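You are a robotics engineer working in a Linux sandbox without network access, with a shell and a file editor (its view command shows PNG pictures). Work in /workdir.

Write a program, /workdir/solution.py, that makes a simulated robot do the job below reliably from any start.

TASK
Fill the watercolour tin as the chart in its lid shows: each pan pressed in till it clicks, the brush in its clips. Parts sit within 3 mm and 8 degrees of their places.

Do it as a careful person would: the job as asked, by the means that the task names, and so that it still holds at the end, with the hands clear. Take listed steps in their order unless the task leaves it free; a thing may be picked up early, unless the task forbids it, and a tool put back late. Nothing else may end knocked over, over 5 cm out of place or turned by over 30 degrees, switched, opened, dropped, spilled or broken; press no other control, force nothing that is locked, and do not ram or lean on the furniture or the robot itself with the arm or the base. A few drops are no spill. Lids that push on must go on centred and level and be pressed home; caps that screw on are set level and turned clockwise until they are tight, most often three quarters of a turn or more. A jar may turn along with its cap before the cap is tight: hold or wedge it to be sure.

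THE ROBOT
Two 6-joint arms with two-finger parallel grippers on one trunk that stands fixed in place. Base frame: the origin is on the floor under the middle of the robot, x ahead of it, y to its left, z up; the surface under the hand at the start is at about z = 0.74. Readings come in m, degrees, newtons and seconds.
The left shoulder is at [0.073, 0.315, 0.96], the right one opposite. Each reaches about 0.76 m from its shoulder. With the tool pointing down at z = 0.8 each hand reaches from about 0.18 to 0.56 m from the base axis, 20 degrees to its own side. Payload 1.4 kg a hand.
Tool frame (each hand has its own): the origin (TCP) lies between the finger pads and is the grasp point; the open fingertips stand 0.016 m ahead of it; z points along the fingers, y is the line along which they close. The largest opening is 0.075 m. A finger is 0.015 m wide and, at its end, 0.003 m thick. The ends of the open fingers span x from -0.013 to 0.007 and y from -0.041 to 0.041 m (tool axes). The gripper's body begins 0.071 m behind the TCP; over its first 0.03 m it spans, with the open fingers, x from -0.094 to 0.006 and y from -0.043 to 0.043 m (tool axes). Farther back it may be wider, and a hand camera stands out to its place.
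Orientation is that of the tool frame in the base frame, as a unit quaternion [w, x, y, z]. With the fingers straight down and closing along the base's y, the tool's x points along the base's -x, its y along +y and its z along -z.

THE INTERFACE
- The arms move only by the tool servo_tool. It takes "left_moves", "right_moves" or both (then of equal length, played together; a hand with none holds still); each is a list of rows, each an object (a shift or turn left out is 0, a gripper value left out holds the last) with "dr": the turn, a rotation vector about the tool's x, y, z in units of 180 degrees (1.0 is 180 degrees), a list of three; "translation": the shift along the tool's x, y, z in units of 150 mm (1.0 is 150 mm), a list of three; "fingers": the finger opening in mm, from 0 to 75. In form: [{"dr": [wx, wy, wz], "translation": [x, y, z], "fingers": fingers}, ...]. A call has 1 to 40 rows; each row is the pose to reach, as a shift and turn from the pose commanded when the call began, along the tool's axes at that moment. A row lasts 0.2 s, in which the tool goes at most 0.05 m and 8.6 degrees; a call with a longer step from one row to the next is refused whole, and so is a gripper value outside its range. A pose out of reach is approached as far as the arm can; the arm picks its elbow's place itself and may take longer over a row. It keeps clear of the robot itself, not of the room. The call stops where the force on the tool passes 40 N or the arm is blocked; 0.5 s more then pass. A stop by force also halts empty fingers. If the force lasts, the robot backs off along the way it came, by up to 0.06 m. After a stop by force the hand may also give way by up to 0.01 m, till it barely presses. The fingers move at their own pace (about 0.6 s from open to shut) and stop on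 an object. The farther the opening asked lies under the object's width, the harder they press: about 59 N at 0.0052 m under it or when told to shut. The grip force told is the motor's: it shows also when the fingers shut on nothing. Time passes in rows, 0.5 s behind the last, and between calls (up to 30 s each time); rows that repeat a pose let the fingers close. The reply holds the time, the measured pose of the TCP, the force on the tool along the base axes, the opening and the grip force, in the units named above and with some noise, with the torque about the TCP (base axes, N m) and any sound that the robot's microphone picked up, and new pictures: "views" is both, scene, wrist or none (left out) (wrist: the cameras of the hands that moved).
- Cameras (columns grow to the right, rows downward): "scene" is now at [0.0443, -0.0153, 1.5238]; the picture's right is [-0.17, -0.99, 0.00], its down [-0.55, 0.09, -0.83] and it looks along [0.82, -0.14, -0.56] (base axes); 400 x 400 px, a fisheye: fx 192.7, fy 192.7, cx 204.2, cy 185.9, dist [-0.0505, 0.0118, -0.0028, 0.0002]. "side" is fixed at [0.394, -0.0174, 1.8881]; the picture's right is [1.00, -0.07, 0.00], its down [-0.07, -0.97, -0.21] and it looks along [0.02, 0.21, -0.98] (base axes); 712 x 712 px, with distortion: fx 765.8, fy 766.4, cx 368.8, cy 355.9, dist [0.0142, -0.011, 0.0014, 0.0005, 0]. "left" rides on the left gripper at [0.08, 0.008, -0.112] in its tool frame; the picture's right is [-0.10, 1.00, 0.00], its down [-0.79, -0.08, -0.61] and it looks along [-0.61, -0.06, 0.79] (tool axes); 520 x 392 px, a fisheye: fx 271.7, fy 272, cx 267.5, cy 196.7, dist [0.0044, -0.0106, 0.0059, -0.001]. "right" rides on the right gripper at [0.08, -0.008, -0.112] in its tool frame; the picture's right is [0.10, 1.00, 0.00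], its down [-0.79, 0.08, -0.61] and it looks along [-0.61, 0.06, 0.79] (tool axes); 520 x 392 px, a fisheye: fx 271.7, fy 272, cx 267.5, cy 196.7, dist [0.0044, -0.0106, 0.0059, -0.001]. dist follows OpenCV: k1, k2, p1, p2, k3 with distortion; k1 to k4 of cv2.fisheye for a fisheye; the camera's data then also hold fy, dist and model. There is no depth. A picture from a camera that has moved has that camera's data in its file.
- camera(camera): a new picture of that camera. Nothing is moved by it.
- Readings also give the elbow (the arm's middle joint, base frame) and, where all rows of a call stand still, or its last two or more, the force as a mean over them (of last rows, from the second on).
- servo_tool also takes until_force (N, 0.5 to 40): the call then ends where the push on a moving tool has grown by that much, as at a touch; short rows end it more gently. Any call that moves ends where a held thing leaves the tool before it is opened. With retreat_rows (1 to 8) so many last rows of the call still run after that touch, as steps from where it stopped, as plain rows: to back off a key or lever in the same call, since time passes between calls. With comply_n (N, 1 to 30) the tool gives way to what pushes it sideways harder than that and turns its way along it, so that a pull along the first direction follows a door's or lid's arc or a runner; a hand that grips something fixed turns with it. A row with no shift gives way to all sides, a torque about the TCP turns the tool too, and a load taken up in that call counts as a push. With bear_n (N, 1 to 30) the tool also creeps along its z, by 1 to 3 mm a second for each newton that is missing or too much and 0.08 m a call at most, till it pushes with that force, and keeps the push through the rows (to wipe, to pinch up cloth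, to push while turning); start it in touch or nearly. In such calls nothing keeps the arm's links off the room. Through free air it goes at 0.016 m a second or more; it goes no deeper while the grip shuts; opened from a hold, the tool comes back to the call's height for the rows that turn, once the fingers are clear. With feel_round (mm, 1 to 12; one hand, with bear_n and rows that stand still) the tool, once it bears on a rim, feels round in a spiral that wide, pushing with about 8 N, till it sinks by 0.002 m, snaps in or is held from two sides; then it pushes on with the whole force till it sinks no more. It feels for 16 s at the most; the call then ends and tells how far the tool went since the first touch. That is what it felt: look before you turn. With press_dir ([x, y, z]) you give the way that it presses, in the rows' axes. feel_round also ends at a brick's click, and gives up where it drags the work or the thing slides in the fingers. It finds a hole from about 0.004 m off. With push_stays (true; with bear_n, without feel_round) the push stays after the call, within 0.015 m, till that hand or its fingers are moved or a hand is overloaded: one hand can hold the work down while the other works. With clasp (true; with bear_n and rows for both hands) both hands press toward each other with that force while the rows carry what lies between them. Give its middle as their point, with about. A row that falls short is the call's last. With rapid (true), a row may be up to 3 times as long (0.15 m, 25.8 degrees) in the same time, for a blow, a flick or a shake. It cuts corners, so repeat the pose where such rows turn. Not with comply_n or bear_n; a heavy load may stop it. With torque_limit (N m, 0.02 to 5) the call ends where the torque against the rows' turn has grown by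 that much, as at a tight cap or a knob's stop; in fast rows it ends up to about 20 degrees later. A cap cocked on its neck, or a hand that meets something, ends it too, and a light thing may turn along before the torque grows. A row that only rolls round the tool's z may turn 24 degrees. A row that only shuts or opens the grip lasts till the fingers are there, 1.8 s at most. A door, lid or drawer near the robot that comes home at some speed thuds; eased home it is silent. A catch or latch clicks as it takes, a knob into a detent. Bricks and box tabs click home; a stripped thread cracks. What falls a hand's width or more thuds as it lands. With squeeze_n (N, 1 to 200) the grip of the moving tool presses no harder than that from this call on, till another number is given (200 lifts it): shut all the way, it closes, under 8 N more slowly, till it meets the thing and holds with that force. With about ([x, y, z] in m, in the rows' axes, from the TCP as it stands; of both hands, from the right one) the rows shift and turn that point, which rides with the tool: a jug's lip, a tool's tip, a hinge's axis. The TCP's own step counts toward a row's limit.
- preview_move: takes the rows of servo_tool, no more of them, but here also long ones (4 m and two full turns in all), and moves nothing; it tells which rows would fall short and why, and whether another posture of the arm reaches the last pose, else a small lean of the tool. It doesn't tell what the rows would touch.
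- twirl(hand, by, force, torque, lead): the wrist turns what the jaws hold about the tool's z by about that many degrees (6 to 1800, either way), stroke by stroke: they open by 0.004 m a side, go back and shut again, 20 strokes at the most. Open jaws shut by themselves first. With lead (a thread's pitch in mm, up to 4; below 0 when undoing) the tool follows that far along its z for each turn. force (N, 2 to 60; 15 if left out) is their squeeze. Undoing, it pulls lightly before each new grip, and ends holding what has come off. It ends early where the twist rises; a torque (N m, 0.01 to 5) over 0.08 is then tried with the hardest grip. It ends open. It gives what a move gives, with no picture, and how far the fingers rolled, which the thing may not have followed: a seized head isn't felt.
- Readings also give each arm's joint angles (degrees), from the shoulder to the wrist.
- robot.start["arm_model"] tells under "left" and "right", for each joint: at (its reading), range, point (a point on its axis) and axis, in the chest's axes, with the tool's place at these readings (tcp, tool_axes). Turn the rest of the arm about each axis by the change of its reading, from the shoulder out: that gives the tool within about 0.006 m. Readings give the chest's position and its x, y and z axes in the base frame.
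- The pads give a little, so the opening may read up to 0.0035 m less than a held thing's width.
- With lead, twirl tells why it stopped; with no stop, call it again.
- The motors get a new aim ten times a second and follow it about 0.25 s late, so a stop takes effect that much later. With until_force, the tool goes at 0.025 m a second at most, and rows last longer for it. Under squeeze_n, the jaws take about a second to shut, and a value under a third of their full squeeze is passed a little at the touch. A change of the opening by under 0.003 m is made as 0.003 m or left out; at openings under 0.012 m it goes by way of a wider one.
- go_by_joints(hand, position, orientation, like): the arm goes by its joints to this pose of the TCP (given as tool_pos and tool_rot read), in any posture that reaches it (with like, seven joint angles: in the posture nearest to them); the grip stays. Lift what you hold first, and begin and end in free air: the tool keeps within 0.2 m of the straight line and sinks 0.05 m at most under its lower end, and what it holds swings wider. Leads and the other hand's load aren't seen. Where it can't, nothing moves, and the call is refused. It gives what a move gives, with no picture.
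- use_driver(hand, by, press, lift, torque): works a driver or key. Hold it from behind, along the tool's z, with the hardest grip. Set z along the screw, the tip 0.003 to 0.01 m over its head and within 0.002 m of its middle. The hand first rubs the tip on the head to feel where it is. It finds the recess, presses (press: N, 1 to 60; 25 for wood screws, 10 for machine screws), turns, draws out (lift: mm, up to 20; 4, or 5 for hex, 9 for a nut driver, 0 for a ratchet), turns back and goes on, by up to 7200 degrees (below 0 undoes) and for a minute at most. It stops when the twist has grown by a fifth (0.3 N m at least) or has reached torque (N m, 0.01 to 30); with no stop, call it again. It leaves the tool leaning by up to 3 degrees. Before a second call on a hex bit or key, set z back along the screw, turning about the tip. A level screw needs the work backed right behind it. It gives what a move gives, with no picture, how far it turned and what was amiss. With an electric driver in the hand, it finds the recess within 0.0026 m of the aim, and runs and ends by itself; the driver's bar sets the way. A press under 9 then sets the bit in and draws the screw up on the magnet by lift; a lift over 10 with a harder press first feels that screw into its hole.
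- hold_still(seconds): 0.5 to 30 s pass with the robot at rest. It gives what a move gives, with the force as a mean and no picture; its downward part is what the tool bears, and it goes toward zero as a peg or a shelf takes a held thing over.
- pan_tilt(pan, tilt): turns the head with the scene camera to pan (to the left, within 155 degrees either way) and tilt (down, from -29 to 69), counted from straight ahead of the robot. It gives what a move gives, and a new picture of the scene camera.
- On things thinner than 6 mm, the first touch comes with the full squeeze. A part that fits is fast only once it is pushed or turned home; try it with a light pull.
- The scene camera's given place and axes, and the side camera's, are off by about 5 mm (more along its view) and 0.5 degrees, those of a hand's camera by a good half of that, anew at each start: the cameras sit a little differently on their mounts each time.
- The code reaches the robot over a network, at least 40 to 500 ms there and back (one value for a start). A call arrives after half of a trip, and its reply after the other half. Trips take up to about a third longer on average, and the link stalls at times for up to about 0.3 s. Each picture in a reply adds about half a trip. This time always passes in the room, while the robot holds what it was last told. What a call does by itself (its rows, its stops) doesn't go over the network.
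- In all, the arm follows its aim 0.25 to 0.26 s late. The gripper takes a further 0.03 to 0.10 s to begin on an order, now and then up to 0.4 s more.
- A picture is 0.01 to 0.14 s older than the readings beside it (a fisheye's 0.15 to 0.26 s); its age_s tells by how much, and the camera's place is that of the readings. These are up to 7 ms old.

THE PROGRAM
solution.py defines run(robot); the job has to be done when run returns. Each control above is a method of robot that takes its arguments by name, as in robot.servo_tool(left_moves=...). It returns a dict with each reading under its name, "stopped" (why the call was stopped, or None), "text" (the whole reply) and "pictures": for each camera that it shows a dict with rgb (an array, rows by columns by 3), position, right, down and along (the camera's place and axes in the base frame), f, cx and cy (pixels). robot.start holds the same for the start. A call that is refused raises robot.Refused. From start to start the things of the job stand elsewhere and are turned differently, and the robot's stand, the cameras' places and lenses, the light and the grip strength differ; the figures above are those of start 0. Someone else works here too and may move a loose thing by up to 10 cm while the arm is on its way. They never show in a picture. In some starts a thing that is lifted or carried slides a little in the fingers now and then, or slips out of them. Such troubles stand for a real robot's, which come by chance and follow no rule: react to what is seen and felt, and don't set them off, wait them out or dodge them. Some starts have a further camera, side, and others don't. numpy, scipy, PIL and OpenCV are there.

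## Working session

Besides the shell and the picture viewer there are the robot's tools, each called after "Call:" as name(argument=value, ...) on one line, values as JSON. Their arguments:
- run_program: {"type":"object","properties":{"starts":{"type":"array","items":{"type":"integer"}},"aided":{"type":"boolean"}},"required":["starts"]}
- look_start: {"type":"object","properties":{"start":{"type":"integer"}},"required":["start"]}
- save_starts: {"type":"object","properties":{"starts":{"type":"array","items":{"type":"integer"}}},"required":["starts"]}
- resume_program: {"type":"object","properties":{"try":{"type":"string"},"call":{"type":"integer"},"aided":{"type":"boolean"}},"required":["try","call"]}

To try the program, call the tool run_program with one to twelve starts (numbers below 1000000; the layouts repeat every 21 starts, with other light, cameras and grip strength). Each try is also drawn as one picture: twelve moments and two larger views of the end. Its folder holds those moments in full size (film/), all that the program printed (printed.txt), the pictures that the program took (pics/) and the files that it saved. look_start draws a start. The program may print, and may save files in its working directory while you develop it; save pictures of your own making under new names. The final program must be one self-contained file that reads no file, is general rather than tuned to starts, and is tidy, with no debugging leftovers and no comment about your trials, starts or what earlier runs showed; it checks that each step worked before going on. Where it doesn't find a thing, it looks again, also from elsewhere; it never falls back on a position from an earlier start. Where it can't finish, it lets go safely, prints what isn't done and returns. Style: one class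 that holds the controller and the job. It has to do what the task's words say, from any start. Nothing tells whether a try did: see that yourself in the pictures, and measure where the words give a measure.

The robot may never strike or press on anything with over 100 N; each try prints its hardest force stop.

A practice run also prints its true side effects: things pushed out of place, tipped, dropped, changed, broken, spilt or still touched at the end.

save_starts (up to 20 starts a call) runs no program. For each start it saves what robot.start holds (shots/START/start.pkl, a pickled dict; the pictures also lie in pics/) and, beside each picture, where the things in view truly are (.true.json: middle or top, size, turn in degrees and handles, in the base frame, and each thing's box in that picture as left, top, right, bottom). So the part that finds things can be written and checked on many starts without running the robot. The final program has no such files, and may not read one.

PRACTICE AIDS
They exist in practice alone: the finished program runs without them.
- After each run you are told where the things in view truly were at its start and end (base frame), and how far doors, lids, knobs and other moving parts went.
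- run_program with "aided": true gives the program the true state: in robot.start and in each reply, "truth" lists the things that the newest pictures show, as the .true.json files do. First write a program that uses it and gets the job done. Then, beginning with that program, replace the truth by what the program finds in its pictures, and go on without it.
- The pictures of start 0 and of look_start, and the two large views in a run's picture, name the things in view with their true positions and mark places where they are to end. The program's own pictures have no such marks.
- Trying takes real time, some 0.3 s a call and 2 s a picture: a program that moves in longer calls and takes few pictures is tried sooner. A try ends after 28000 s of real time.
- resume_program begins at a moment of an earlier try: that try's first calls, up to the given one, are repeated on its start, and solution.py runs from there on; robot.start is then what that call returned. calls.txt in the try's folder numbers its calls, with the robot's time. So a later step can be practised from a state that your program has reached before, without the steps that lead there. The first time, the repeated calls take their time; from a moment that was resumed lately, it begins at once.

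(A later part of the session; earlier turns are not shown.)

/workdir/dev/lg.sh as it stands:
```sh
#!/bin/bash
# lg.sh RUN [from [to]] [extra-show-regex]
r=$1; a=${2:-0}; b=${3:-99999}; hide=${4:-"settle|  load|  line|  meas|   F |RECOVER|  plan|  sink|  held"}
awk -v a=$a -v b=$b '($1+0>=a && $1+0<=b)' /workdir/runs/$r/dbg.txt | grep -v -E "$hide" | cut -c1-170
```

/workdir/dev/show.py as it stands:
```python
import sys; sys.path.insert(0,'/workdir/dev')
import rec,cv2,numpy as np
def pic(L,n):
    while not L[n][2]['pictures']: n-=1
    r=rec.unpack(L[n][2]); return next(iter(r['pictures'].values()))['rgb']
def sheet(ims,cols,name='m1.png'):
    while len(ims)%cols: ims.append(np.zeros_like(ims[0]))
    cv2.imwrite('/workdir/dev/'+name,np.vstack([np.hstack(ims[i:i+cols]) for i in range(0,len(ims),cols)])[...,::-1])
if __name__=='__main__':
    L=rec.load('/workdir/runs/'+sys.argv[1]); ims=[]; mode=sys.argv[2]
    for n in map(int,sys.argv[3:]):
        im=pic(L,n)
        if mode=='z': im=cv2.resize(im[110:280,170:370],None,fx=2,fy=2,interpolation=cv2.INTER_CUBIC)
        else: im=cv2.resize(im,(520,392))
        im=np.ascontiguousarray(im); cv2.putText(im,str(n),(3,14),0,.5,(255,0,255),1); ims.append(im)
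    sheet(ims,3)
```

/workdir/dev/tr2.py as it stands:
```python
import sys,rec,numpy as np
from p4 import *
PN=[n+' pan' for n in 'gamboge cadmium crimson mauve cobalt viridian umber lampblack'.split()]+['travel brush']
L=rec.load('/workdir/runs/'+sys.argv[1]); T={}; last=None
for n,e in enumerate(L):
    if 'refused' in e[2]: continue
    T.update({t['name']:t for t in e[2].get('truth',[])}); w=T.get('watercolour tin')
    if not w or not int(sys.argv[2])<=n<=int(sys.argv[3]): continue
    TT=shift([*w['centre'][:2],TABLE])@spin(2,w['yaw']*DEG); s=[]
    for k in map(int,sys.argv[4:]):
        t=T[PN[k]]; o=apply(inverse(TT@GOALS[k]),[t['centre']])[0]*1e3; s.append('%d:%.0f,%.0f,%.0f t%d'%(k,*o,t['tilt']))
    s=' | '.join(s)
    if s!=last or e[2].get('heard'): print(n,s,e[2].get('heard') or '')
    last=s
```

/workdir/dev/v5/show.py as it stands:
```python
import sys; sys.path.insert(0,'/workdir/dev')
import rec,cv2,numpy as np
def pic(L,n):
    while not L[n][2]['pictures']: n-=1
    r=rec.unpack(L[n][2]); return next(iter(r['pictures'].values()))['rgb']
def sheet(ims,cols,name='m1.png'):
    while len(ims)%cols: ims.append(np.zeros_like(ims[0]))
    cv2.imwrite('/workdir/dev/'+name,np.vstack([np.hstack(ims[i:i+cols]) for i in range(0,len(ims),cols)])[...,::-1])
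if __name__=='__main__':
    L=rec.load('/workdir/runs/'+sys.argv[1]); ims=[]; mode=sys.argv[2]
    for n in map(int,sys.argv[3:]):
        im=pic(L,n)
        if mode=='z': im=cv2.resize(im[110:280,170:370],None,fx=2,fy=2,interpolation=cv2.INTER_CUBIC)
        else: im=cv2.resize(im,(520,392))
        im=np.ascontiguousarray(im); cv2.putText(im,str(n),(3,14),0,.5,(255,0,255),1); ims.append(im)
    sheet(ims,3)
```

Call:
run_program(starts=[318,319,320,321,322,323,324,325,326,327,328,329], aided=true)

```text
start 318: the program ran to its end; ended at 1182 s after 473 calls; force stops 0; side effects: none; picture: runs/047_start318/film.png
truly, at the start (base frame, m): watercolour tin middle [0.513, 0.095, 0.746], turned 101.0 degrees; travel brush middle [0.426, -0.12, 0.762], turned -90.0 degrees; gamboge pan middle [0.468, 0.303, 0.754], turned 145.0 degrees; cadmium pan middle [0.533, -0.047, 0.754], turned 87.0 degrees; crimson pan middle [0.516, 0.333, 0.754], turned 127.0 degrees; mauve pan middle [0.474, -0.151, 0.754], turned 79.0 degrees; cobalt pan middle [0.419, 0.235, 0.754], turned -14.0 degrees; viridian pan middle [0.494, 0.386, 0.751], turned 162.0 degrees; umber pan middle [0.574, -0.123, 0.749], turned -177.0 degrees; lampblack pan middle [0.564, 0.361, 0.752], turned -39.0 degrees; brush board middle [0.488, -0.12, 0.751], turned -90.0 degrees; rose pan middle [0.518, -0.101, 0.754], turned -90.0 degrees; pan board middle [0.486, 0.301, 0.744], turned -86.0 degrees
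truly, at the end (base frame, m): watercolour tin middle [0.513, 0.093, 0.746], turned 102.0 degrees; travel brush middle [0.542, 0.099, 0.752], turned 102.0 degrees; gamboge pan middle [0.521, 0.016, 0.751], turned 102.0 degrees; cadmium pan middle [0.516, 0.038, 0.751], turned 101.0 degrees; crimson pan middle [0.512, 0.059, 0.751], turned 102.0 degrees; mauve pan middle [0.507, 0.081, 0.751], turned 102.0 degrees; cobalt pan middle [0.502, 0.102, 0.751], turned -78.0 degrees; viridian pan middle [0.498, 0.124, 0.751], turned 102.0 degrees; umber pan middle [0.493, 0.145, 0.751], turned -78.0 degrees; lampblack pan middle [0.489, 0.167, 0.751], turned -78.0 degrees; pan board middle [0.486, 0.301, 0.744], turned -86.0 degrees; turquoise pan middle [0.526, 0.254, 0.754], turned -86.0 degrees
truly, parts that move: watercolour tin lid turns from 0 (shut) to 112 (open) degrees: 112 at the start, 112 to 112 on the way, 112 at the end; paper table etching paper drawer slides from 0 (shut) to 381 (open) mm: 0 at the start, 0 to 0 on the way, 0 at the end
seated [0, 1, 2, 3, 4, 5, 6, 7, 8] tries [1 1 1 2 1 2 2 2 2]

start 319: the program ran to its end; ended at 1218 s after 501 calls; force stops 0; side effects: none; picture: runs/047_start319/film.png
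truly, at the start (base frame, m): watercolour tin middle [0.521, -0.017, 0.746], turned 82.0 degrees; travel brush middle [0.426, -0.22, 0.762], turned -90.0 degrees; gamboge pan middle [0.477, 0.189, 0.754], turned 119.0 degrees; cadmium pan middle [0.471, -0.207, 0.754], turned -22.0 degrees; crimson pan middle [0.525, 0.2, 0.754], turned -90.0 degrees; mauve pan middle [0.57, -0.231, 0.751], turned -146.0 degrees; cobalt pan middle [0.459, 0.122, 0.753], turned 178.0 degrees; viridian pan middle [0.561, 0.267, 0.754], turned 126.0 degrees; umber pan middle [0.497, -0.26, 0.754], turned -23.0 degrees; lampblack pan middle [0.427, 0.236, 0.754], turned -76.0 degrees; brush board middle [0.488, -0.22, 0.751], turned -90.0 degrees; rose pan middle [0.518, -0.201, 0.754], turned -90.0 degrees; pan board middle [0.488, 0.2, 0.744], turned -90.0 degrees
truly, at the end (base frame, m): watercolour tin middle [0.518, -0.017, 0.746], turned 83.0 degrees; travel brush middle [0.548, -0.022, 0.753], turned 84.0 degrees; gamboge pan middle [0.502, -0.093, 0.751], turned 83.0 degrees; cadmium pan middle [0.504, -0.071, 0.751], turned 83.0 degrees; crimson pan middle [0.507, -0.049, 0.751], turned 83.0 degrees; mauve pan middle [0.509, -0.027, 0.751], turned -96.0 degrees; cobalt pan middle [0.512, -0.005, 0.751], turned 84.0 degrees; viridian pan middle [0.514, 0.017, 0.751], turned 83.0 degrees; umber pan middle [0.517, 0.039, 0.751], turned 82.0 degrees; lampblack pan middle [0.519, 0.06, 0.751], turned 83.0 degrees; brush board middle [0.488, -0.22, 0.751], turned -90.0 degrees; pan board middle [0.488, 0.2, 0.744], turned -90.0 degrees; rose pan middle [0.518, -0.201, 0.754], turned -90.0 degrees
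truly, parts that move: watercolour tin lid turns from 0 (shut) to 112 (open) degrees: 112 at the start, 112 to 112 on the way, 112 at the end
seated [0, 1, 2, 3, 4, 5, 6, 7, 8] tries [2 2 2 2 2 1 1 1 2]

start 320: the program ran to its end; ended at 1673 s after 625 calls; force stops 0; side effects: none; picture: runs/047_start320/film.png
truly, at the start (base frame, m): watercolour tin middle [0.44, 0.035, 0.746], turned 176.0 degrees; travel brush middle [0.426, -0.17, 0.762], turned -90.0 degrees; gamboge pan middle [0.443, 0.281, 0.754], turned 19.0 degrees; cadmium pan middle [0.574, -0.105, 0.75], turned 157.0 degrees; crimson pan middle [0.495, 0.345, 0.749], turned -54.0 degrees; mauve pan middle [0.579, -0.23, 0.749], turned -5.0 degrees; cobalt pan middle [0.424, 0.197, 0.754], turned 78.0 degrees; viridian pan middle [0.569, 0.301, 0.753], turned 85.0 degrees; umber pan middle [0.473, -0.227, 0.754], turned -42.0 degrees; lampblack pan middle [0.406, 0.33, 0.751], turned 127.0 degrees; pan board middle [0.489, 0.257, 0.744], turned -91.0 degrees; turquoise pan middle [0.526, 0.206, 0.754], turned -91.0 degrees; watercolour tin lid middle [0.435, -0.036, 0.795], turned to 112.0 degrees (shut 0.0, open 112.0); brush board middle [0.488, -0.17, 0.751], turned -90.0 degrees; rose pan middle [0.518, -0.151, 0.754], turned -90.0 degrees; etching paper middle [0.77, 0.19, 0.85], its own corners [[0.695, 0.095, 0.85], [0.845, 0.095, 0.85], [0.845, 0.285, 0.85], [0.695, 0.285, 0.85]], 100% lying open
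truly, at the end (base frame, m): watercolour tin middle [0.438, 0.034, 0.746], turned 176.0 degrees; travel brush middle [0.441, 0.065, 0.752], turned 177.0 degrees; gamboge pan middle [0.515, 0.022, 0.751], turned -3.0 degrees; cadmium pan middle [0.493, 0.023, 0.751], turned 176.0 degrees; crimson pan middle [0.471, 0.024, 0.751], turned -3.0 degrees; mauve pan middle [0.449, 0.026, 0.751], turned -3.0 degrees; cobalt pan middle [0.427, 0.027, 0.751], turned 176.0 degrees; viridian pan middle [0.405, 0.029, 0.751], turned -4.0 degrees; umber pan middle [0.383, 0.03, 0.751], turned -3.0 degrees; lampblack pan middle [0.361, 0.031, 0.751], turned 176.0 degrees; pan board middle [0.489, 0.257, 0.744], turned -91.0 degrees; turquoise pan middle [0.526, 0.206, 0.754], turned -91.0 degrees
truly, parts that move: watercolour tin lid turns from 0 (shut) to 112 (open) degrees: 112 at the start, 111.7 to 112 on the way, 112 at the end; paper table etching paper drawer slides from 0 (shut) to 381 (open) mm: 0 at the start, 0 to 0 on the way, 0 at the end
seated [0, 1, 2, 3, 4, 5, 6, 7, 8] tries [3 4 3 1 1 2 1 2 1]

start 321: the program ran to its end; ended at 1203 s after 497 calls; force stops 0; side effects: none; picture: runs/047_start321/film.png
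truly, at the start (base frame, m): watercolour tin middle [0.426, 0.117, 0.746], turned -12.0 degrees; travel brush middle [0.426, -0.12, 0.762], turned -90.0 degrees; gamboge pan middle [0.406, 0.371, 0.746], turned -64.0 degrees; cadmium pan middle [0.533, -0.205, 0.751], turned 40.0 degrees; crimson pan middle [0.566, 0.298, 0.75], turned -165.0 degrees; mauve pan middle [0.475, -0.161, 0.754], turned 6.0 degrees; cobalt pan middle [0.441, 0.263, 0.754], turned -107.0 degrees; viridian pan middle [0.467, 0.22, 0.754], turned 78.0 degrees; umber pan middle [0.466, -0.063, 0.754], turned 73.0 degrees; lampblack pan middle [0.431, 0.334, 0.754], turned -75.0 degrees; watercolour tin lid middle [0.441, 0.186, 0.795], turned to 112.0 degrees (shut 0.0, open 112.0); pan board middle [0.48, 0.296, 0.744], turned -75.0 degrees; turquoise pan middle [0.529, 0.257, 0.754], turned -75.0 degrees; brush board middle [0.488, -0.12, 0.751], turned -90.0 degrees; rose pan middle [0.518, -0.101, 0.754], turned -90.0 degrees
truly, at the end (base frame, m): watercolour tin middle [0.424, 0.119, 0.746], turned -12.0 degrees; travel brush middle [0.418, 0.09, 0.752], turned -11.0 degrees; gamboge pan middle [0.351, 0.143, 0.751], turned -12.0 degrees; cadmium pan middle [0.372, 0.138, 0.751], turned 169.0 degrees; crimson pan middle [0.394, 0.134, 0.751], turned 168.0 degrees; mauve pan middle [0.415, 0.129, 0.751], turned -11.0 degrees; cobalt pan middle [0.437, 0.125, 0.751], turned 168.0 degrees; viridian pan middle [0.458, 0.121, 0.751], turned -12.0 degrees; umber pan middle [0.48, 0.116, 0.751], turned 168.0 degrees; lampblack pan middle [0.501, 0.112, 0.751], turned 168.0 degrees; pan board middle [0.481, 0.296, 0.744], turned -75.0 degrees; watercolour tin lid middle [0.439,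 0.188, 0.795], turned to 112.0 degrees (shut 0.0, open 112.0); turquoise pan middle [0.53, 0.257, 0.754], turned -75.0 degrees
truly, parts that move: watercolour tin lid turns from 0 (shut) to 112 (open) degrees: 112 at the start, 112 to 112 on the way, 112 at the end
seated [0, 1, 2, 3, 4, 5, 6, 7, 8] tries [1 3 2 1 1 2 1 1 1]

start 322: the program ran to its end; ended at 1399 s after 540 calls; force stops 0; side effects: none; picture: runs/047_start322/film.png
truly, at the start (base frame, m): watercolour tin middle [0.52, 0.076, 0.746], turned 11.0 degrees; travel brush middle [0.476, -0.17, 0.762], turned -90.0 degrees; gamboge pan middle [0.448, 0.31, 0.746], turned -173.0 degrees; cadmium pan middle [0.522, -0.23, 0.754], turned 43.0 degrees; crimson pan middle [0.52, 0.335, 0.746], turned 89.0 degrees; mauve pan middle [0.622, -0.222, 0.751], turned -122.0 degrees; cobalt pan middle [0.558, 0.256, 0.754], turned -159.0 degrees; viridian pan middle [0.611, 0.255, 0.754], turned 132.0 degrees; umber pan middle [0.544, -0.096, 0.754], turned 47.0 degrees; lampblack pan middle [0.522, 0.202, 0.754], turned -108.0 degrees; watercolour tin lid middle [0.507, 0.146, 0.795], turned to 112.0 degrees (shut 0.0, open 112.0); pan board middle [0.538, 0.25, 0.744], turned -90.0 degrees; turquoise pan middle [0.575, 0.2, 0.754], turned -90.0 degrees; brush board middle [0.538, -0.17, 0.751], turned -90.0 degrees; rose pan middle [0.568, -0.151, 0.754], turned -90.0 degrees
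truly, at the end (base frame, m): watercolour tin middle [0.519, 0.078, 0.746], turned 11.0 degrees; travel brush middle [0.523, 0.048, 0.753], turned 11.0 degrees; gamboge pan middle [0.442, 0.07, 0.751], turned -169.0 degrees; cadmium pan middle [0.464, 0.075, 0.751], turned 11.0 degrees; crimson pan middle [0.485, 0.079, 0.751], turned 12.0 degrees; mauve pan middle [0.507, 0.083, 0.751], turned -168.0 degrees; cobalt pan middle [0.529, 0.088, 0.751], turned -169.0 degrees; viridian pan middle [0.55, 0.092, 0.751], turned -168.0 degrees; umber pan middle [0.572, 0.096, 0.751], turned 11.0 degrees; lampblack pan middle [0.593, 0.101, 0.751], turned -169.0 degrees; pan board middle [0.538, 0.25, 0.744], turned -90.0 degrees
truly, parts that move: watercolour tin lid turns from 0 (shut) to 112 (open) degrees: 112 at the start, 111.7 to 112 on the way, 112 at the end
seated [0, 1, 2, 3, 4, 5, 6, 7, 8] tries [1 1 1 3 1 1 2 3 2]

start 323: the program ran to its end; ended at 949 s after 365 calls; force stops 0; side effects: none; picture: runs/047_start323/film.png
truly, at the start (base frame, m): watercolour tin middle [0.425, -0.067, 0.746], turned 71.0 degrees; travel brush middle [0.426, -0.28, 0.762], turned -86.0 degrees; gamboge pan middle [0.47, 0.143, 0.754], turned 5.0 degrees; cadmium pan middle [0.473, -0.277, 0.754], turned -92.0 degrees; crimson pan middle [0.545, 0.145, 0.754], turned -154.0 degrees; mauve pan middle [0.569, -0.221, 0.746], turned -176.0 degrees; cobalt pan middle [0.42, 0.081, 0.754], turned 37.0 degrees; viridian pan middle [0.543, 0.202, 0.754], turned -136.0 degrees; umber pan middle [0.518, -0.326, 0.754], turned 4.0 degrees; lampblack pan middle [0.451, 0.2, 0.754], turned -90.0 degrees; watercolour tin lid middle [0.358, -0.044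, 0.795], turned to 112.0 degrees (shut 0.0, open 112.0); brush board middle [0.488, -0.276, 0.751], turned -86.0 degrees; rose pan middle [0.516, -0.254, 0.754], turned -86.0 degrees; turquoise pan middle [0.525, 0.1, 0.754], turned -90.0 degrees; pan board middle [0.488, 0.15, 0.744], turned -90.0 degrees
truly, at the end (base frame, m): watercolour tin middle [0.423, -0.067, 0.746], turned 72.0 degrees; travel brush middle [0.451, -0.077, 0.752], turned 72.0 degrees; gamboge pan middle [0.391, -0.138, 0.751], turned -108.0 degrees; cadmium pan middle [0.398, -0.117, 0.751], turned 72.0 degrees; crimson pan middle [0.405, -0.096, 0.751], turned 72.0 degrees; mauve pan middle [0.412, -0.075, 0.751], turned -109.0 degrees; cobalt pan middle [0.419, -0.054, 0.751], turned 71.0 degrees; viridian pan middle [0.426, -0.033, 0.751], turned 72.0 degrees; umber pan middle [0.433, -0.012, 0.751], turned 72.0 degrees; lampblack pan middle [0.44, 0.008, 0.751], turned -109.0 degrees; brush board middle [0.487, -0.275, 0.751], turned -85.0 degrees; rose pan middle [0.515, -0.254, 0.754], turned -85.0 degrees
truly, parts that move: watercolour tin lid turns from 0 (shut) to 112 (open) degrees: 112 at the start, 111.9 to 112 on the way, 112 at the end
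seated [0, 1, 2, 3, 4, 5, 6, 7, 8] tries [1 1 1 1 1 2 1 1 1]

start 324: the program ran to its end; ended at 3047 s after 1067 calls; force stops 1, the hardest at 40 N; side effects: none; picture: runs/047_start324/film.png
truly, at the start (base frame, m): watercolour tin middle [0.432, -0.07, 0.746], turned 96.0 degrees; travel brush middle [0.426, -0.27, 0.762], turned -90.0 degrees; gamboge pan middle [0.568, 0.153, 0.754], turned 151.0 degrees; cadmium pan middle [0.465, -0.254, 0.754], turned 84.0 degrees; crimson pan middle [0.527, 0.223, 0.746], turned -100.0 degrees; mauve pan middle [0.552, -0.332, 0.754], turned 33.0 degrees; cobalt pan middle [0.42, 0.073, 0.752], turned -15.0 degrees; viridian pan middle [0.536, 0.186, 0.754], turned -99.0 degrees; umber pan middle [0.493, -0.311, 0.754], turned -21.0 degrees; lampblack pan middle [0.469, 0.16, 0.754], turned -170.0 degrees; watercolour tin lid middle [0.362, -0.078, 0.795], turned to 112.0 degrees (shut 0.0, open 112.0); brush board middle [0.488, -0.27, 0.751], turned -90.0 degrees; rose pan middle [0.518, -0.251, 0.754], turned -90.0 degrees; turquoise pan middle [0.52, 0.087, 0.754], turned -99.0 degrees; pan board middle [0.492, 0.143, 0.744], turned -99.0 degrees
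truly, at the end (base frame, m): watercolour tin middle [0.431, -0.065, 0.746], turned 97.0 degrees; travel brush middle [0.426, -0.27, 0.762], turned -90.0 degrees; gamboge pan middle [0.429, -0.12, 0.751], turned -84.0 degrees; cadmium pan middle [0.349, -0.3, 0.746], turned 119.0 degrees; crimson pan middle [0.427, -0.098, 0.751], turned 96.0 degrees; mauve pan middle [0.424, -0.077, 0.751], turned 96.0 degrees; cobalt pan middle [0.421, -0.055, 0.751], turned 96.0 degrees; viridian pan middle [0.419, -0.033, 0.751], turned -83.0 degrees; umber pan middle [0.416, -0.011, 0.751], turned 97.0 degrees; lampblack pan middle [0.348, 0.248, 0.746], turned 149.0 degrees; brush board middle [0.488, -0.27, 0.751], turned -90.0 degrees; rose pan middle [0.518, -0.251, 0.754], turned -90.0 degrees; watercolour tin lid middle [0.361, -0.073, 0.795], turned to 112.0 degrees (shut 0.0, open 112.0)
truly, parts that move: watercolour tin lid turns from 0 (shut) to 112 (open) degrees: 112 at the start, 112 to 112 on the way, 112 at the end
seated [2, 3, 4, 5, 6] tries [1 4 1 1 3 1 1 1 0]

start 325: the program ran to its end; ended at 1134 s after 483 calls; force stops 0; side effects: none; picture: runs/047_start325/film.png
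truly, at the start (base frame, m): watercolour tin middle [0.383, -0.083, 0.746], turned 22.0 degrees; travel brush middle [0.376, -0.32, 0.762], turned -90.0 degrees; gamboge pan middle [0.383, 0.096, 0.754], turned 73.0 degrees; cadmium pan middle [0.419, -0.249, 0.754], turned -87.0 degrees; crimson pan middle [0.504, 0.102, 0.754], turned -45.0 degrees; mauve pan middle [0.505, -0.376, 0.754], turned 97.0 degrees; cobalt pan middle [0.401, 0.05, 0.754], turned -90.0 degrees; viridian pan middle [0.448, 0.185, 0.75], turned 110.0 degrees; umber pan middle [0.5, -0.248, 0.754], turned 53.0 degrees; lampblack pan middle [0.436, 0.13, 0.754], turned 8.0 degrees; watercolour tin lid middle [0.356, -0.018, 0.795], turned to 112.0 degrees (shut 0.0, open 112.0); rose pan middle [0.468, -0.301, 0.754], turned -90.0 degrees; brush board middle [0.438, -0.32, 0.751], turned -90.0 degrees; turquoise pan middle [0.475, 0.05, 0.754], turned -90.0 degrees; pan board middle [0.438, 0.1, 0.744], turned -90.0 degrees; etching paper middle [0.72, 0.04, 0.85], its own corners [[0.645, -0.055, 0.85], [0.795, -0.055, 0.85], [0.795, 0.135, 0.85], [0.645, 0.135, 0.85]], 100% lying open
truly, at the end (base frame, m): watercolour tin middle [0.382, -0.083, 0.746], turned 22.0 degrees; travel brush middle [0.393, -0.111, 0.752], turned 22.0 degrees; gamboge pan middle [0.308, -0.104, 0.751], turned 22.0 degrees; cadmium pan middle [0.328, -0.096, 0.751], turned -158.0 degrees; crimson pan middle [0.348, -0.088, 0.751], turned 23.0 degrees; mauve pan middle [0.369, -0.079, 0.751], turned -158.0 degrees; cobalt pan middle [0.389, -0.071, 0.751], turned -158.0 degrees; viridian pan middle [0.41, -0.063, 0.751], turned -158.0 degrees; umber pan middle [0.43, -0.055, 0.751], turned 22.0 degrees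; lampblack pan middle [0.45, -0.046, 0.751], turned -158.0 degrees; brush board middle [0.439, -0.32, 0.751], turned -90.0 degrees; rose pan middle [0.469, -0.301, 0.754], turned -90.0 degrees
truly, parts that move: watercolour tin lid turns from 0 (shut) to 112 (open) degrees: 112 at the start, 112 to 112 on the way, 112 at the end
seated [0, 1, 2, 3, 4, 5, 6, 7, 8] tries [1 1 1 1 2 2 1 2 1]

start 326: the program ran to its end; ended at 1674 s after 624 calls; force stops 0; side effects: none; picture: runs/047_start326/film.png
truly, at the start (base frame, m): watercolour tin middle [0.477, 0.053, 0.746], turned -13.0 degrees; travel brush middle [0.426, -0.17, 0.762], turned -90.0 degrees; gamboge pan middle [0.553, 0.334, 0.751], turned 8.0 degrees; cadmium pan middle [0.474, -0.253, 0.751], turned -55.0 degrees; crimson pan middle [0.549, 0.263, 0.754], turned -81.0 degrees; mauve pan middle [0.508, -0.106, 0.754], turned -104.0 degrees; cobalt pan middle [0.475, 0.218, 0.754], turned 69.0 degrees; viridian pan middle [0.509, 0.334, 0.751], turned -66.0 degrees; umber pan middle [0.566, -0.231, 0.753], turned -70.0 degrees; lampblack pan middle [0.462, 0.313, 0.754], turned -70.0 degrees; brush board middle [0.488, -0.17, 0.751], turned -90.0 degrees; rose pan middle [0.518, -0.151, 0.754], turned -90.0 degrees; pan board middle [0.488, 0.25, 0.744], turned -90.0 degrees
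truly, at the end (base frame, m): watercolour tin middle [0.477, 0.054, 0.746], turned -13.0 degrees; travel brush middle [0.469, 0.025, 0.752], turned -13.0 degrees; gamboge pan middle [0.403, 0.079, 0.751], turned -13.0 degrees; cadmium pan middle [0.425, 0.074, 0.751], turned -13.0 degrees; crimson pan middle [0.446, 0.069, 0.751], turned 167.0 degrees; mauve pan middle [0.468, 0.064, 0.751], turned 167.0 degrees; cobalt pan middle [0.489, 0.059, 0.751], turned 167.0 degrees; viridian pan middle [0.511, 0.055, 0.751], turned 167.0 degrees; umber pan middle [0.532, 0.05, 0.751], turned -13.0 degrees; lampblack pan middle [0.554, 0.045, 0.751], turned -13.0 degrees; pan board middle [0.488, 0.25, 0.744], turned -90.0 degrees; turquoise pan middle [0.525, 0.2, 0.754], turned -90.0 degrees
truly, parts that move: watercolour tin lid turns from 0 (shut) to 112 (open) degrees: 112 at the start, 112 to 112 on the way, 112 at the end; paper table etching paper drawer slides from 0 (shut) to 381 (open) mm: 0 at the start, 0 to 0 on the way, 0 at the end
seated [0, 1, 2, 3, 4, 5, 6, 7, 8] tries [2 2 2 1 2 3 2 1 1]

start 327: the program ran to its end; ended at 1216 s after 444 calls; force stops 0; side effects: none; picture: runs/047_start327/film.png
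truly, at the start (base frame, m): watercolour tin middle [0.41, -0.072, 0.746], turned -28.0 degrees; travel brush middle [0.378, -0.288, 0.762], turned -81.0 degrees; gamboge pan middle [0.389, 0.144, 0.754], turned 18.0 degrees; cadmium pan middle [0.459, -0.216, 0.754], turned -80.0 degrees; crimson pan middle [0.448, 0.225, 0.754], turned -57.0 degrees; mauve pan middle [0.49, -0.316, 0.754], turned -131.0 degrees; cobalt pan middle [0.386, 0.079, 0.754], turned -78.0 degrees; viridian pan middle [0.521, 0.23, 0.746], turned 26.0 degrees; umber pan middle [0.416, -0.253, 0.754], turned 9.0 degrees; lampblack pan middle [0.357, 0.235, 0.75], turned -70.0 degrees; pan board middle [0.436, 0.155, 0.744], turned -89.0 degrees; turquoise pan middle [0.474, 0.105, 0.754], turned -89.0 degrees; watercolour tin lid middle [0.443, -0.01, 0.795], turned to 112.0 degrees (shut 0.0, open 112.0); rose pan middle [0.466, -0.254, 0.754], turned -80.0 degrees; brush board middle [0.439, -0.278, 0.751], turned -80.0 degrees; etching paper middle [0.72, 0.09, 0.85], its own corners [[0.645, -0.005, 0.85], [0.795, -0.005, 0.85], [0.795, 0.185, 0.85], [0.645, 0.185, 0.85]], 100% lying open
truly, at the end (base frame, m): watercolour tin middle [0.408, -0.07, 0.746], turned -28.0 degrees; travel brush middle [0.393, -0.096, 0.752], turned -28.0 degrees; gamboge pan middle [0.344, -0.027, 0.751], turned -28.0 degrees; cadmium pan middle [0.364, -0.037, 0.751], turned 152.0 degrees; crimson pan middle [0.383, -0.048, 0.751], turned -28.0 degrees; mauve pan middle [0.402, -0.058, 0.751], turned 151.0 degrees; cobalt pan middle [0.422, -0.068, 0.751], turned 152.0 degrees; viridian pan middle [0.191, 0.043, 0.746], turned -87.0 degrees; umber pan middle [0.461, -0.089, 0.751], turned -28.0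 degrees; lampblack pan middle [0.48, -0.1, 0.751], turned -28.0 degrees; brush board middle [0.439, -0.278, 0.751], turned -80.0 degrees; rose pan middle [0.465, -0.254, 0.754], turned -80.0 degrees; pan board middle [0.434, 0.154, 0.744], turned -88.0 degrees
truly, parts that move: watercolour tin lid turns from 0 (shut) to 112 (open) degrees: 112 at the start, 111.9 to 112 on the way, 112 at the end
seated [0, 1, 2, 3, 4, 6, 7, 8] tries [ 1  1  1  1  1 16  1  2  1]

start 328: the program ran to its end; ended at 1629 s after 591 calls; force stops 0; side effects: none; picture: runs/047_start328/film.png
truly, at the start (base frame, m): watercolour tin middle [0.498, -0.006, 0.746], turned 43.0 degrees; travel brush middle [0.426, -0.22, 0.762], turned -90.0 degrees; gamboge pan middle [0.394, 0.139, 0.749], turned 160.0 degrees; cadmium pan middle [0.465, -0.288, 0.754], turned 172.0 degrees; crimson pan middle [0.45, 0.25, 0.754], turned 149.0 degrees; mauve pan middle [0.473, -0.149, 0.754], turned 54.0 degrees; cobalt pan middle [0.464, 0.201, 0.754], turned 57.0 degrees; viridian pan middle [0.577, 0.241, 0.749], turned 10.0 degrees; umber pan middle [0.508, -0.313, 0.749], turned -83.0 degrees; lampblack pan middle [0.402, 0.26, 0.751], turned -70.0 degrees; watercolour tin lid middle [0.45, 0.046, 0.795], turned to 112.0 degrees (shut 0.0, open 112.0); pan board middle [0.488, 0.2, 0.744], turned -90.0 degrees; turquoise pan middle [0.525, 0.15, 0.754], turned -90.0 degrees; brush board middle [0.488, -0.22, 0.751], turned -90.0 degrees; rose pan middle [0.518, -0.201, 0.754], turned -90.0 degrees; etching paper middle [0.77, 0.14, 0.85], its own corners [[0.695, 0.045, 0.85], [0.845, 0.045, 0.85], [0.845, 0.235, 0.85], [0.695, 0.235, 0.85]], 100% lying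 open
truly, at the end (base frame, m): watercolour tin middle [0.493, -0.004, 0.746], turned 44.0 degrees; travel brush middle [0.514, -0.025, 0.752], turned 44.0 degrees; gamboge pan middle [0.432, -0.052, 0.751], turned -136.0 degrees; cadmium pan middle [0.448, -0.036, 0.751], turned -136.0 degrees; crimson pan middle [0.464, -0.021, 0.751], turned 44.0 degrees; mauve pan middle [0.479, -0.006, 0.751], turned 44.0 degrees; cobalt pan middle [0.495, 0.01, 0.751], turned -136.0 degrees; viridian pan middle [0.511, 0.025, 0.751], turned -136.0 degrees; umber pan middle [0.527, 0.04, 0.751], turned 44.0 degrees; lampblack pan middle [0.543, 0.056, 0.751], turned 44.0 degrees; brush board middle [0.488, -0.22, 0.751], turned -90.0 degrees; pan board middle [0.488, 0.2, 0.744], turned -90.0 degrees; rose pan middle [0.518, -0.201, 0.754], turned -90.0 degrees
truly, parts that move: watercolour tin lid turns from 0 (shut) to 112 (open) degrees: 112 at the start, 112 to 112 on the way, 112 at the end; paper table etching paper drawer slides from 0 (shut) to 381 (open) mm: 0 at the start, 0 to 0 on the way, 0 at the end
seated [0, 1, 2, 3, 4, 5, 6, 7, 8] tries [2 1 1 1 1 4 4 5 1]

start 329: the program ran to its end; ended at 961 s after 394 calls; force stops 0; side effects: none; picture: runs/047_start329/film.png
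truly, at the start (base frame, m): watercolour tin middle [0.427, -0.123, 0.746], turned -88.0 degrees; travel brush middle [0.376, -0.32, 0.762], turned -90.0 degrees; gamboge pan middle [0.37, 0.146, 0.754], turned 161.0 degrees; cadmium pan middle [0.505, -0.26, 0.754], turned 99.0 degrees; crimson pan middle [0.449, 0.148, 0.754], turned 33.0 degrees; mauve pan middle [0.41, -0.276, 0.754], turned -162.0 degrees; cobalt pan middle [0.445, 0.037, 0.754], turned -157.0 degrees; viridian pan middle [0.498, 0.182, 0.754], turned -62.0 degrees; umber pan middle [0.419, -0.379, 0.754], turned 147.0 degrees; lampblack pan middle [0.394, 0.055, 0.754], turned 79.0 degrees; pan board middle [0.446, 0.11, 0.744], turned -85.0 degrees; turquoise pan middle [0.487, 0.063, 0.754], turned -85.0 degrees; watercolour tin lid middle [0.498, -0.12, 0.795], turned to 112.0 degrees (shut 0.0, open 112.0); rose pan middle [0.468, -0.301, 0.754], turned -90.0 degrees; brush board middle [0.438, -0.32, 0.751], turned -90.0 degrees; etching paper middle [0.72, 0.04, 0.85], its own corners [[0.645, -0.055, 0.85], [0.795, -0.055, 0.85], [0.795, 0.135, 0.85], [0.645, 0.135, 0.85]], 100% lying open
truly, at the end (base frame, m): watercolour tin middle [0.428, -0.122, 0.746], turned -88.0 degrees; travel brush middle [0.397, -0.124, 0.752], turned -88.0 degrees; gamboge pan middle [0.433, -0.045, 0.751], turned 93.0 degrees; cadmium pan middle [0.433, -0.066, 0.751], turned -88.0 degrees; crimson pan middle [0.434, -0.088, 0.751], turned -88.0 degrees; mauve pan middle [0.435, -0.11, 0.751], turned -88.0 degrees; cobalt pan middle [0.436, -0.132, 0.751], turned -88.0 degrees; viridian pan middle [0.437, -0.154, 0.751], turned -88.0 degrees; umber pan middle [0.438, -0.176, 0.751], turned -88.0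 degrees; lampblack pan middle [0.439, -0.198, 0.751], turned 92.0 degrees; brush board middle [0.439, -0.32, 0.751], turned -90.0 degrees; rose pan middle [0.469, -0.301, 0.754], turned -90.0 degrees
truly, parts that move: watercolour tin lid turns from 0 (shut) to 112 (open) degrees: 112 at the start, 112 to 112 on the way, 112 at the end
seated [0, 1, 2, 3, 4, 5, 6, 7, 8] tries [1 1 1 1 1 2 1 1 1]
```

```bash
cd /workdir/dev; cat > sm.sh <<'E'
#!/bin/bash
# sm.sh RUN : compact story of a run
grep -E "HANDLE|left |fail|DONE|POKE|UNSEAT|heard (thud|pop)|tin moved" /workdir/runs/$1/dbg.txt | awk '/HANDLE/{printf "\n%s %s:", $1,$3; next} /DONE/{printf " DONE"; next} /tin moved/{printf " TIN"; next} /POKE/{printf " POKE"; next} /UNSEAT/{printf " UNSEAT-%s",$3; next} /heard/{printf " %s",$3; next} /failed/{n=$1; $1=$2=$3=$4=""; sub(/stopped in row [0-9]+ \(.* hand\): /,""); printf " FAIL%s(%s)", n, substr($0,5,28); next} /  left /{sub(/.*true /,""); gsub(/ +/," "); printf " left%s",$0}' | cut -c1-${2:-200}; echo
E
chmod +x sm.sh; ./sm.sh 047_start324 260; ./sm.sh 047_start327 | head -20
```

```text
 TIN
48 gamboge: FAIL63(the held thing left the tool) FAIL65(the fingers do not hold the )
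75 cadmium: FAIL153(the hand keeps straying from) FAIL221(the hand keeps straying from) left[-167.8 100.4 -5. ] yaw -66 tilt 0
234 cadmium: FAIL311(the hand keeps straying from) FAIL376(the hand keeps straying from) left[-167.8 100.4 -5. ] yaw 24 tilt 0
394 cadmium: FAIL460(the hand keeps straying from) FAIL578(the pan does not go into its) left[-166.2 97.2 -5. ] yaw 23 tilt 0
596 cadmium: FAIL779(the pan does not go into its) left[-167.9 104.5 -5. ] yaw 22 tilt 0
794 mauve: DONE
830 umber: DONE
860 crimson: DONE
894 cobalt: left[168.1 88.4 -5. ] yaw 53 tilt 0
924 cobalt: FAIL963(the force on the tool passed) left[0.1 0.2 1. ] yaw -1 tilt 0
992 cobalt: POKE DONE
1006 viridian: DONE
1038 lampblack: left[243.8 35.7 -5. ] yaw 52 tilt 0

 TIN
52 gamboge: DONE
79 crimson: DONE
110 cobalt: DONE
144 cadmium: DONE
175 mauve: DONE
203 umber: DONE
234 viridian: FAIL293(the arm was blocked; the com) left[-207.5 -6.2 -5. ] yaw -59 tilt 0
306 viridian: FAIL312(the thing is not where it wa)
316 viridian: FAIL318(there is no way to look at t)
320 viridian: FAIL320(there is no way to look at t)
322 lampblack: left[-199.5 -101.9 -5. ] yaw -64 tilt 0
347 lampblack: DONE
381 viridian: FAIL385(there is no way to look at t)
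387 viridian: FAIL387(there is no way to look at t)
389 viridian: FAIL389(there is no way to look at t)
391 viridian: FAIL391(there is no way to look at t)
393 viridian: FAIL393(there is no way to look at t)
395 viridian: FAIL395(there is no way to look at t)
397 viridian: FAIL397(there is no way to look at t)
```

```bash
cd /workdir/dev; ./lg.sh 047_start324 48 112 "settle|RECOVER" | cut -c1-150; python tr2.py 047_start324 48 800 0 | head -20; python show.py 047_start324 f 62 67 69 71 73 75
```

```text
 48 edge 0.645 tin [430.6 -69.   96.5] chart [0 1 2 3 4 5 6 7] 9.360225116180047 cpu 22
 48 left [ 0.1  0.6  0.   0.7 -0.5  0.6  0.1 -0.8  0.   1.5  1.2  0. ]
 48 right [-0.7  0.6 -0.1  0.   3.  -1.5 -0.3 -0.6 -0.  -0.2 -4.3  1.7]
 48 pur4:32(552,-330) blu6:14(420,72) pin4:28(519,-248) tur4:29(520,87) ora3:17(463,-253) bro3:15(492,-309) yel2:16(572,148) red4:32(526,223) gre3:24(
 48 HANDLE gamboge pan t=136 err [ 3.8 -5.2 -7.6] tilt 0/0
 50   stock [452.2 206.2 984.4] ['tur(519,88)']
 50   plan left final 8.6 pitch 30 w 30 up 1.00 [-48.  67. -40. -53. -17. -32.]
 52   meas True err [ 0.2 -0.1 -0.1] tilt 0/0 misfit 0.090
 53   line 8 n1 [-1.5  0.2] z 8.6 [-0.2  0.1  0.2]
 54   meas True err [ 0.3 -0.3 -0.1] tilt 0/0 misfit 0.120
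 55   line 4 n1 [0.4 0.4] z 4.7 [0.8 0.3 0.1]
 57   sink n2 [1.1 0.8 1.3] 
 58   held [ 7.   0.  18.4] gap 0.0286 True
 58   plan left final 5.7 pitch 30 w 30 up 1.00 [-48.  67. -40. -53. -17. -32.]
 62   load [ 6.6  0.  18.1] turn [-0.  0.  0.] true [ 5.8  0.3 17.9] tilt 17/21
 62   plan left final 5.8 pitch 30 w 30 up 1.00 [-48.  67. -40. -53. -17. -32.]
 63 A step failed: stopped in row 13 (left hand): the held thing left the tool; the commanded pose is now the measured one
 65 A step failed: the fingers do not hold the thing
 71   stock [ 349.9 -160.8  998.5] []
 73   stock [ 443.4 -195.  1000.8] []
 75   stock [361.1 -67.5 998.1] []
 75 HANDLE cadmium pan t=215 err [-1.3  1.4 -0.1] tilt 0/0
 77   plan right final 1.5 pitch 5 w 30 up 1.00 [ 30.  44.   2. -48.   2.  68.]
 79   meas True err [ 0.1  0.5 -0.2] tilt 0/0 misfit 0.024
 80   line 10 n1 [ 0.3 -0.8] z 10.6 [ 1.4  0.5 -0.3]
 81   meas True err [ 0.5 -0.2 -0.2] tilt 0/0 misfit 0.030
 82   line 4 n1 [ 0.6 -0.1] z 4.8 [1.4 0.4 0.2]
 84   sink n2 [1.6 0.6 1.2] 
 85   held [ 1.5  0.  18.6] gap 0.0286 True
 85   plan right final 1.3 pitch 5 w 30 up 1.00 [ 30.  44.   2. -48.   3.  68.]
 89   load [ 1.8 -0.  18.4] turn [-0.  -0.1  0. ] true [ 1.6 -0.9 19.7] tilt 5/6
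 89   plan right final 1.3 pitch 5 w 30 up 1.00 [ 30.  44.   2. -48.   2.  68.]
 91   load [ 1.9 -0.  18.2] turn [-0.  -0.2  0. ] true [ 2.1 -1.1 19.5] tilt 0/1
 99   line 16 n8 [-1.7 -3.2] z 17.7 [ 0.6 -0.  -0.1]
100   load [ 1.8 -0.  18.3] turn [-0.  -0.2  0. ] true [ 2.  -0.7 19.4] tilt 1/1
108   line 8 n8 [-0.9 -9.8] z 11.7 [ 0.5 -1.2 -0.4]
109   load [ 2.  -0.  18.1] turn [-0.  -0.3  0. ] true [ 2.4 -0.7 19.6] tilt 1/2
48 0:285,-167,3 t0 
58 0:286,-167,3 t4 
59 0:297,-138,143 t2 
60 0:298,-135,142 t3 
61 0:41,30,137 t21 
63 0:40,3,4 t180 
93 0:39,4,4 t179 
94 0:39,4,4 t178 
95 0:39,4,4 t179 
96 0:39,4,4 t180 
97 0:39,4,4 t179 
99 0:39,4,4 t180 
100 0:39,4,4 t179 
101 0:34,3,8 t130 
109 0:33,3,8 t130 
113 0:33,3,8 t129 
115 0:33,3,8 t128 
118 0:28,5,7 t106 
119 0:29,5,7 t108 
123 0:26,5,6 t90 
```

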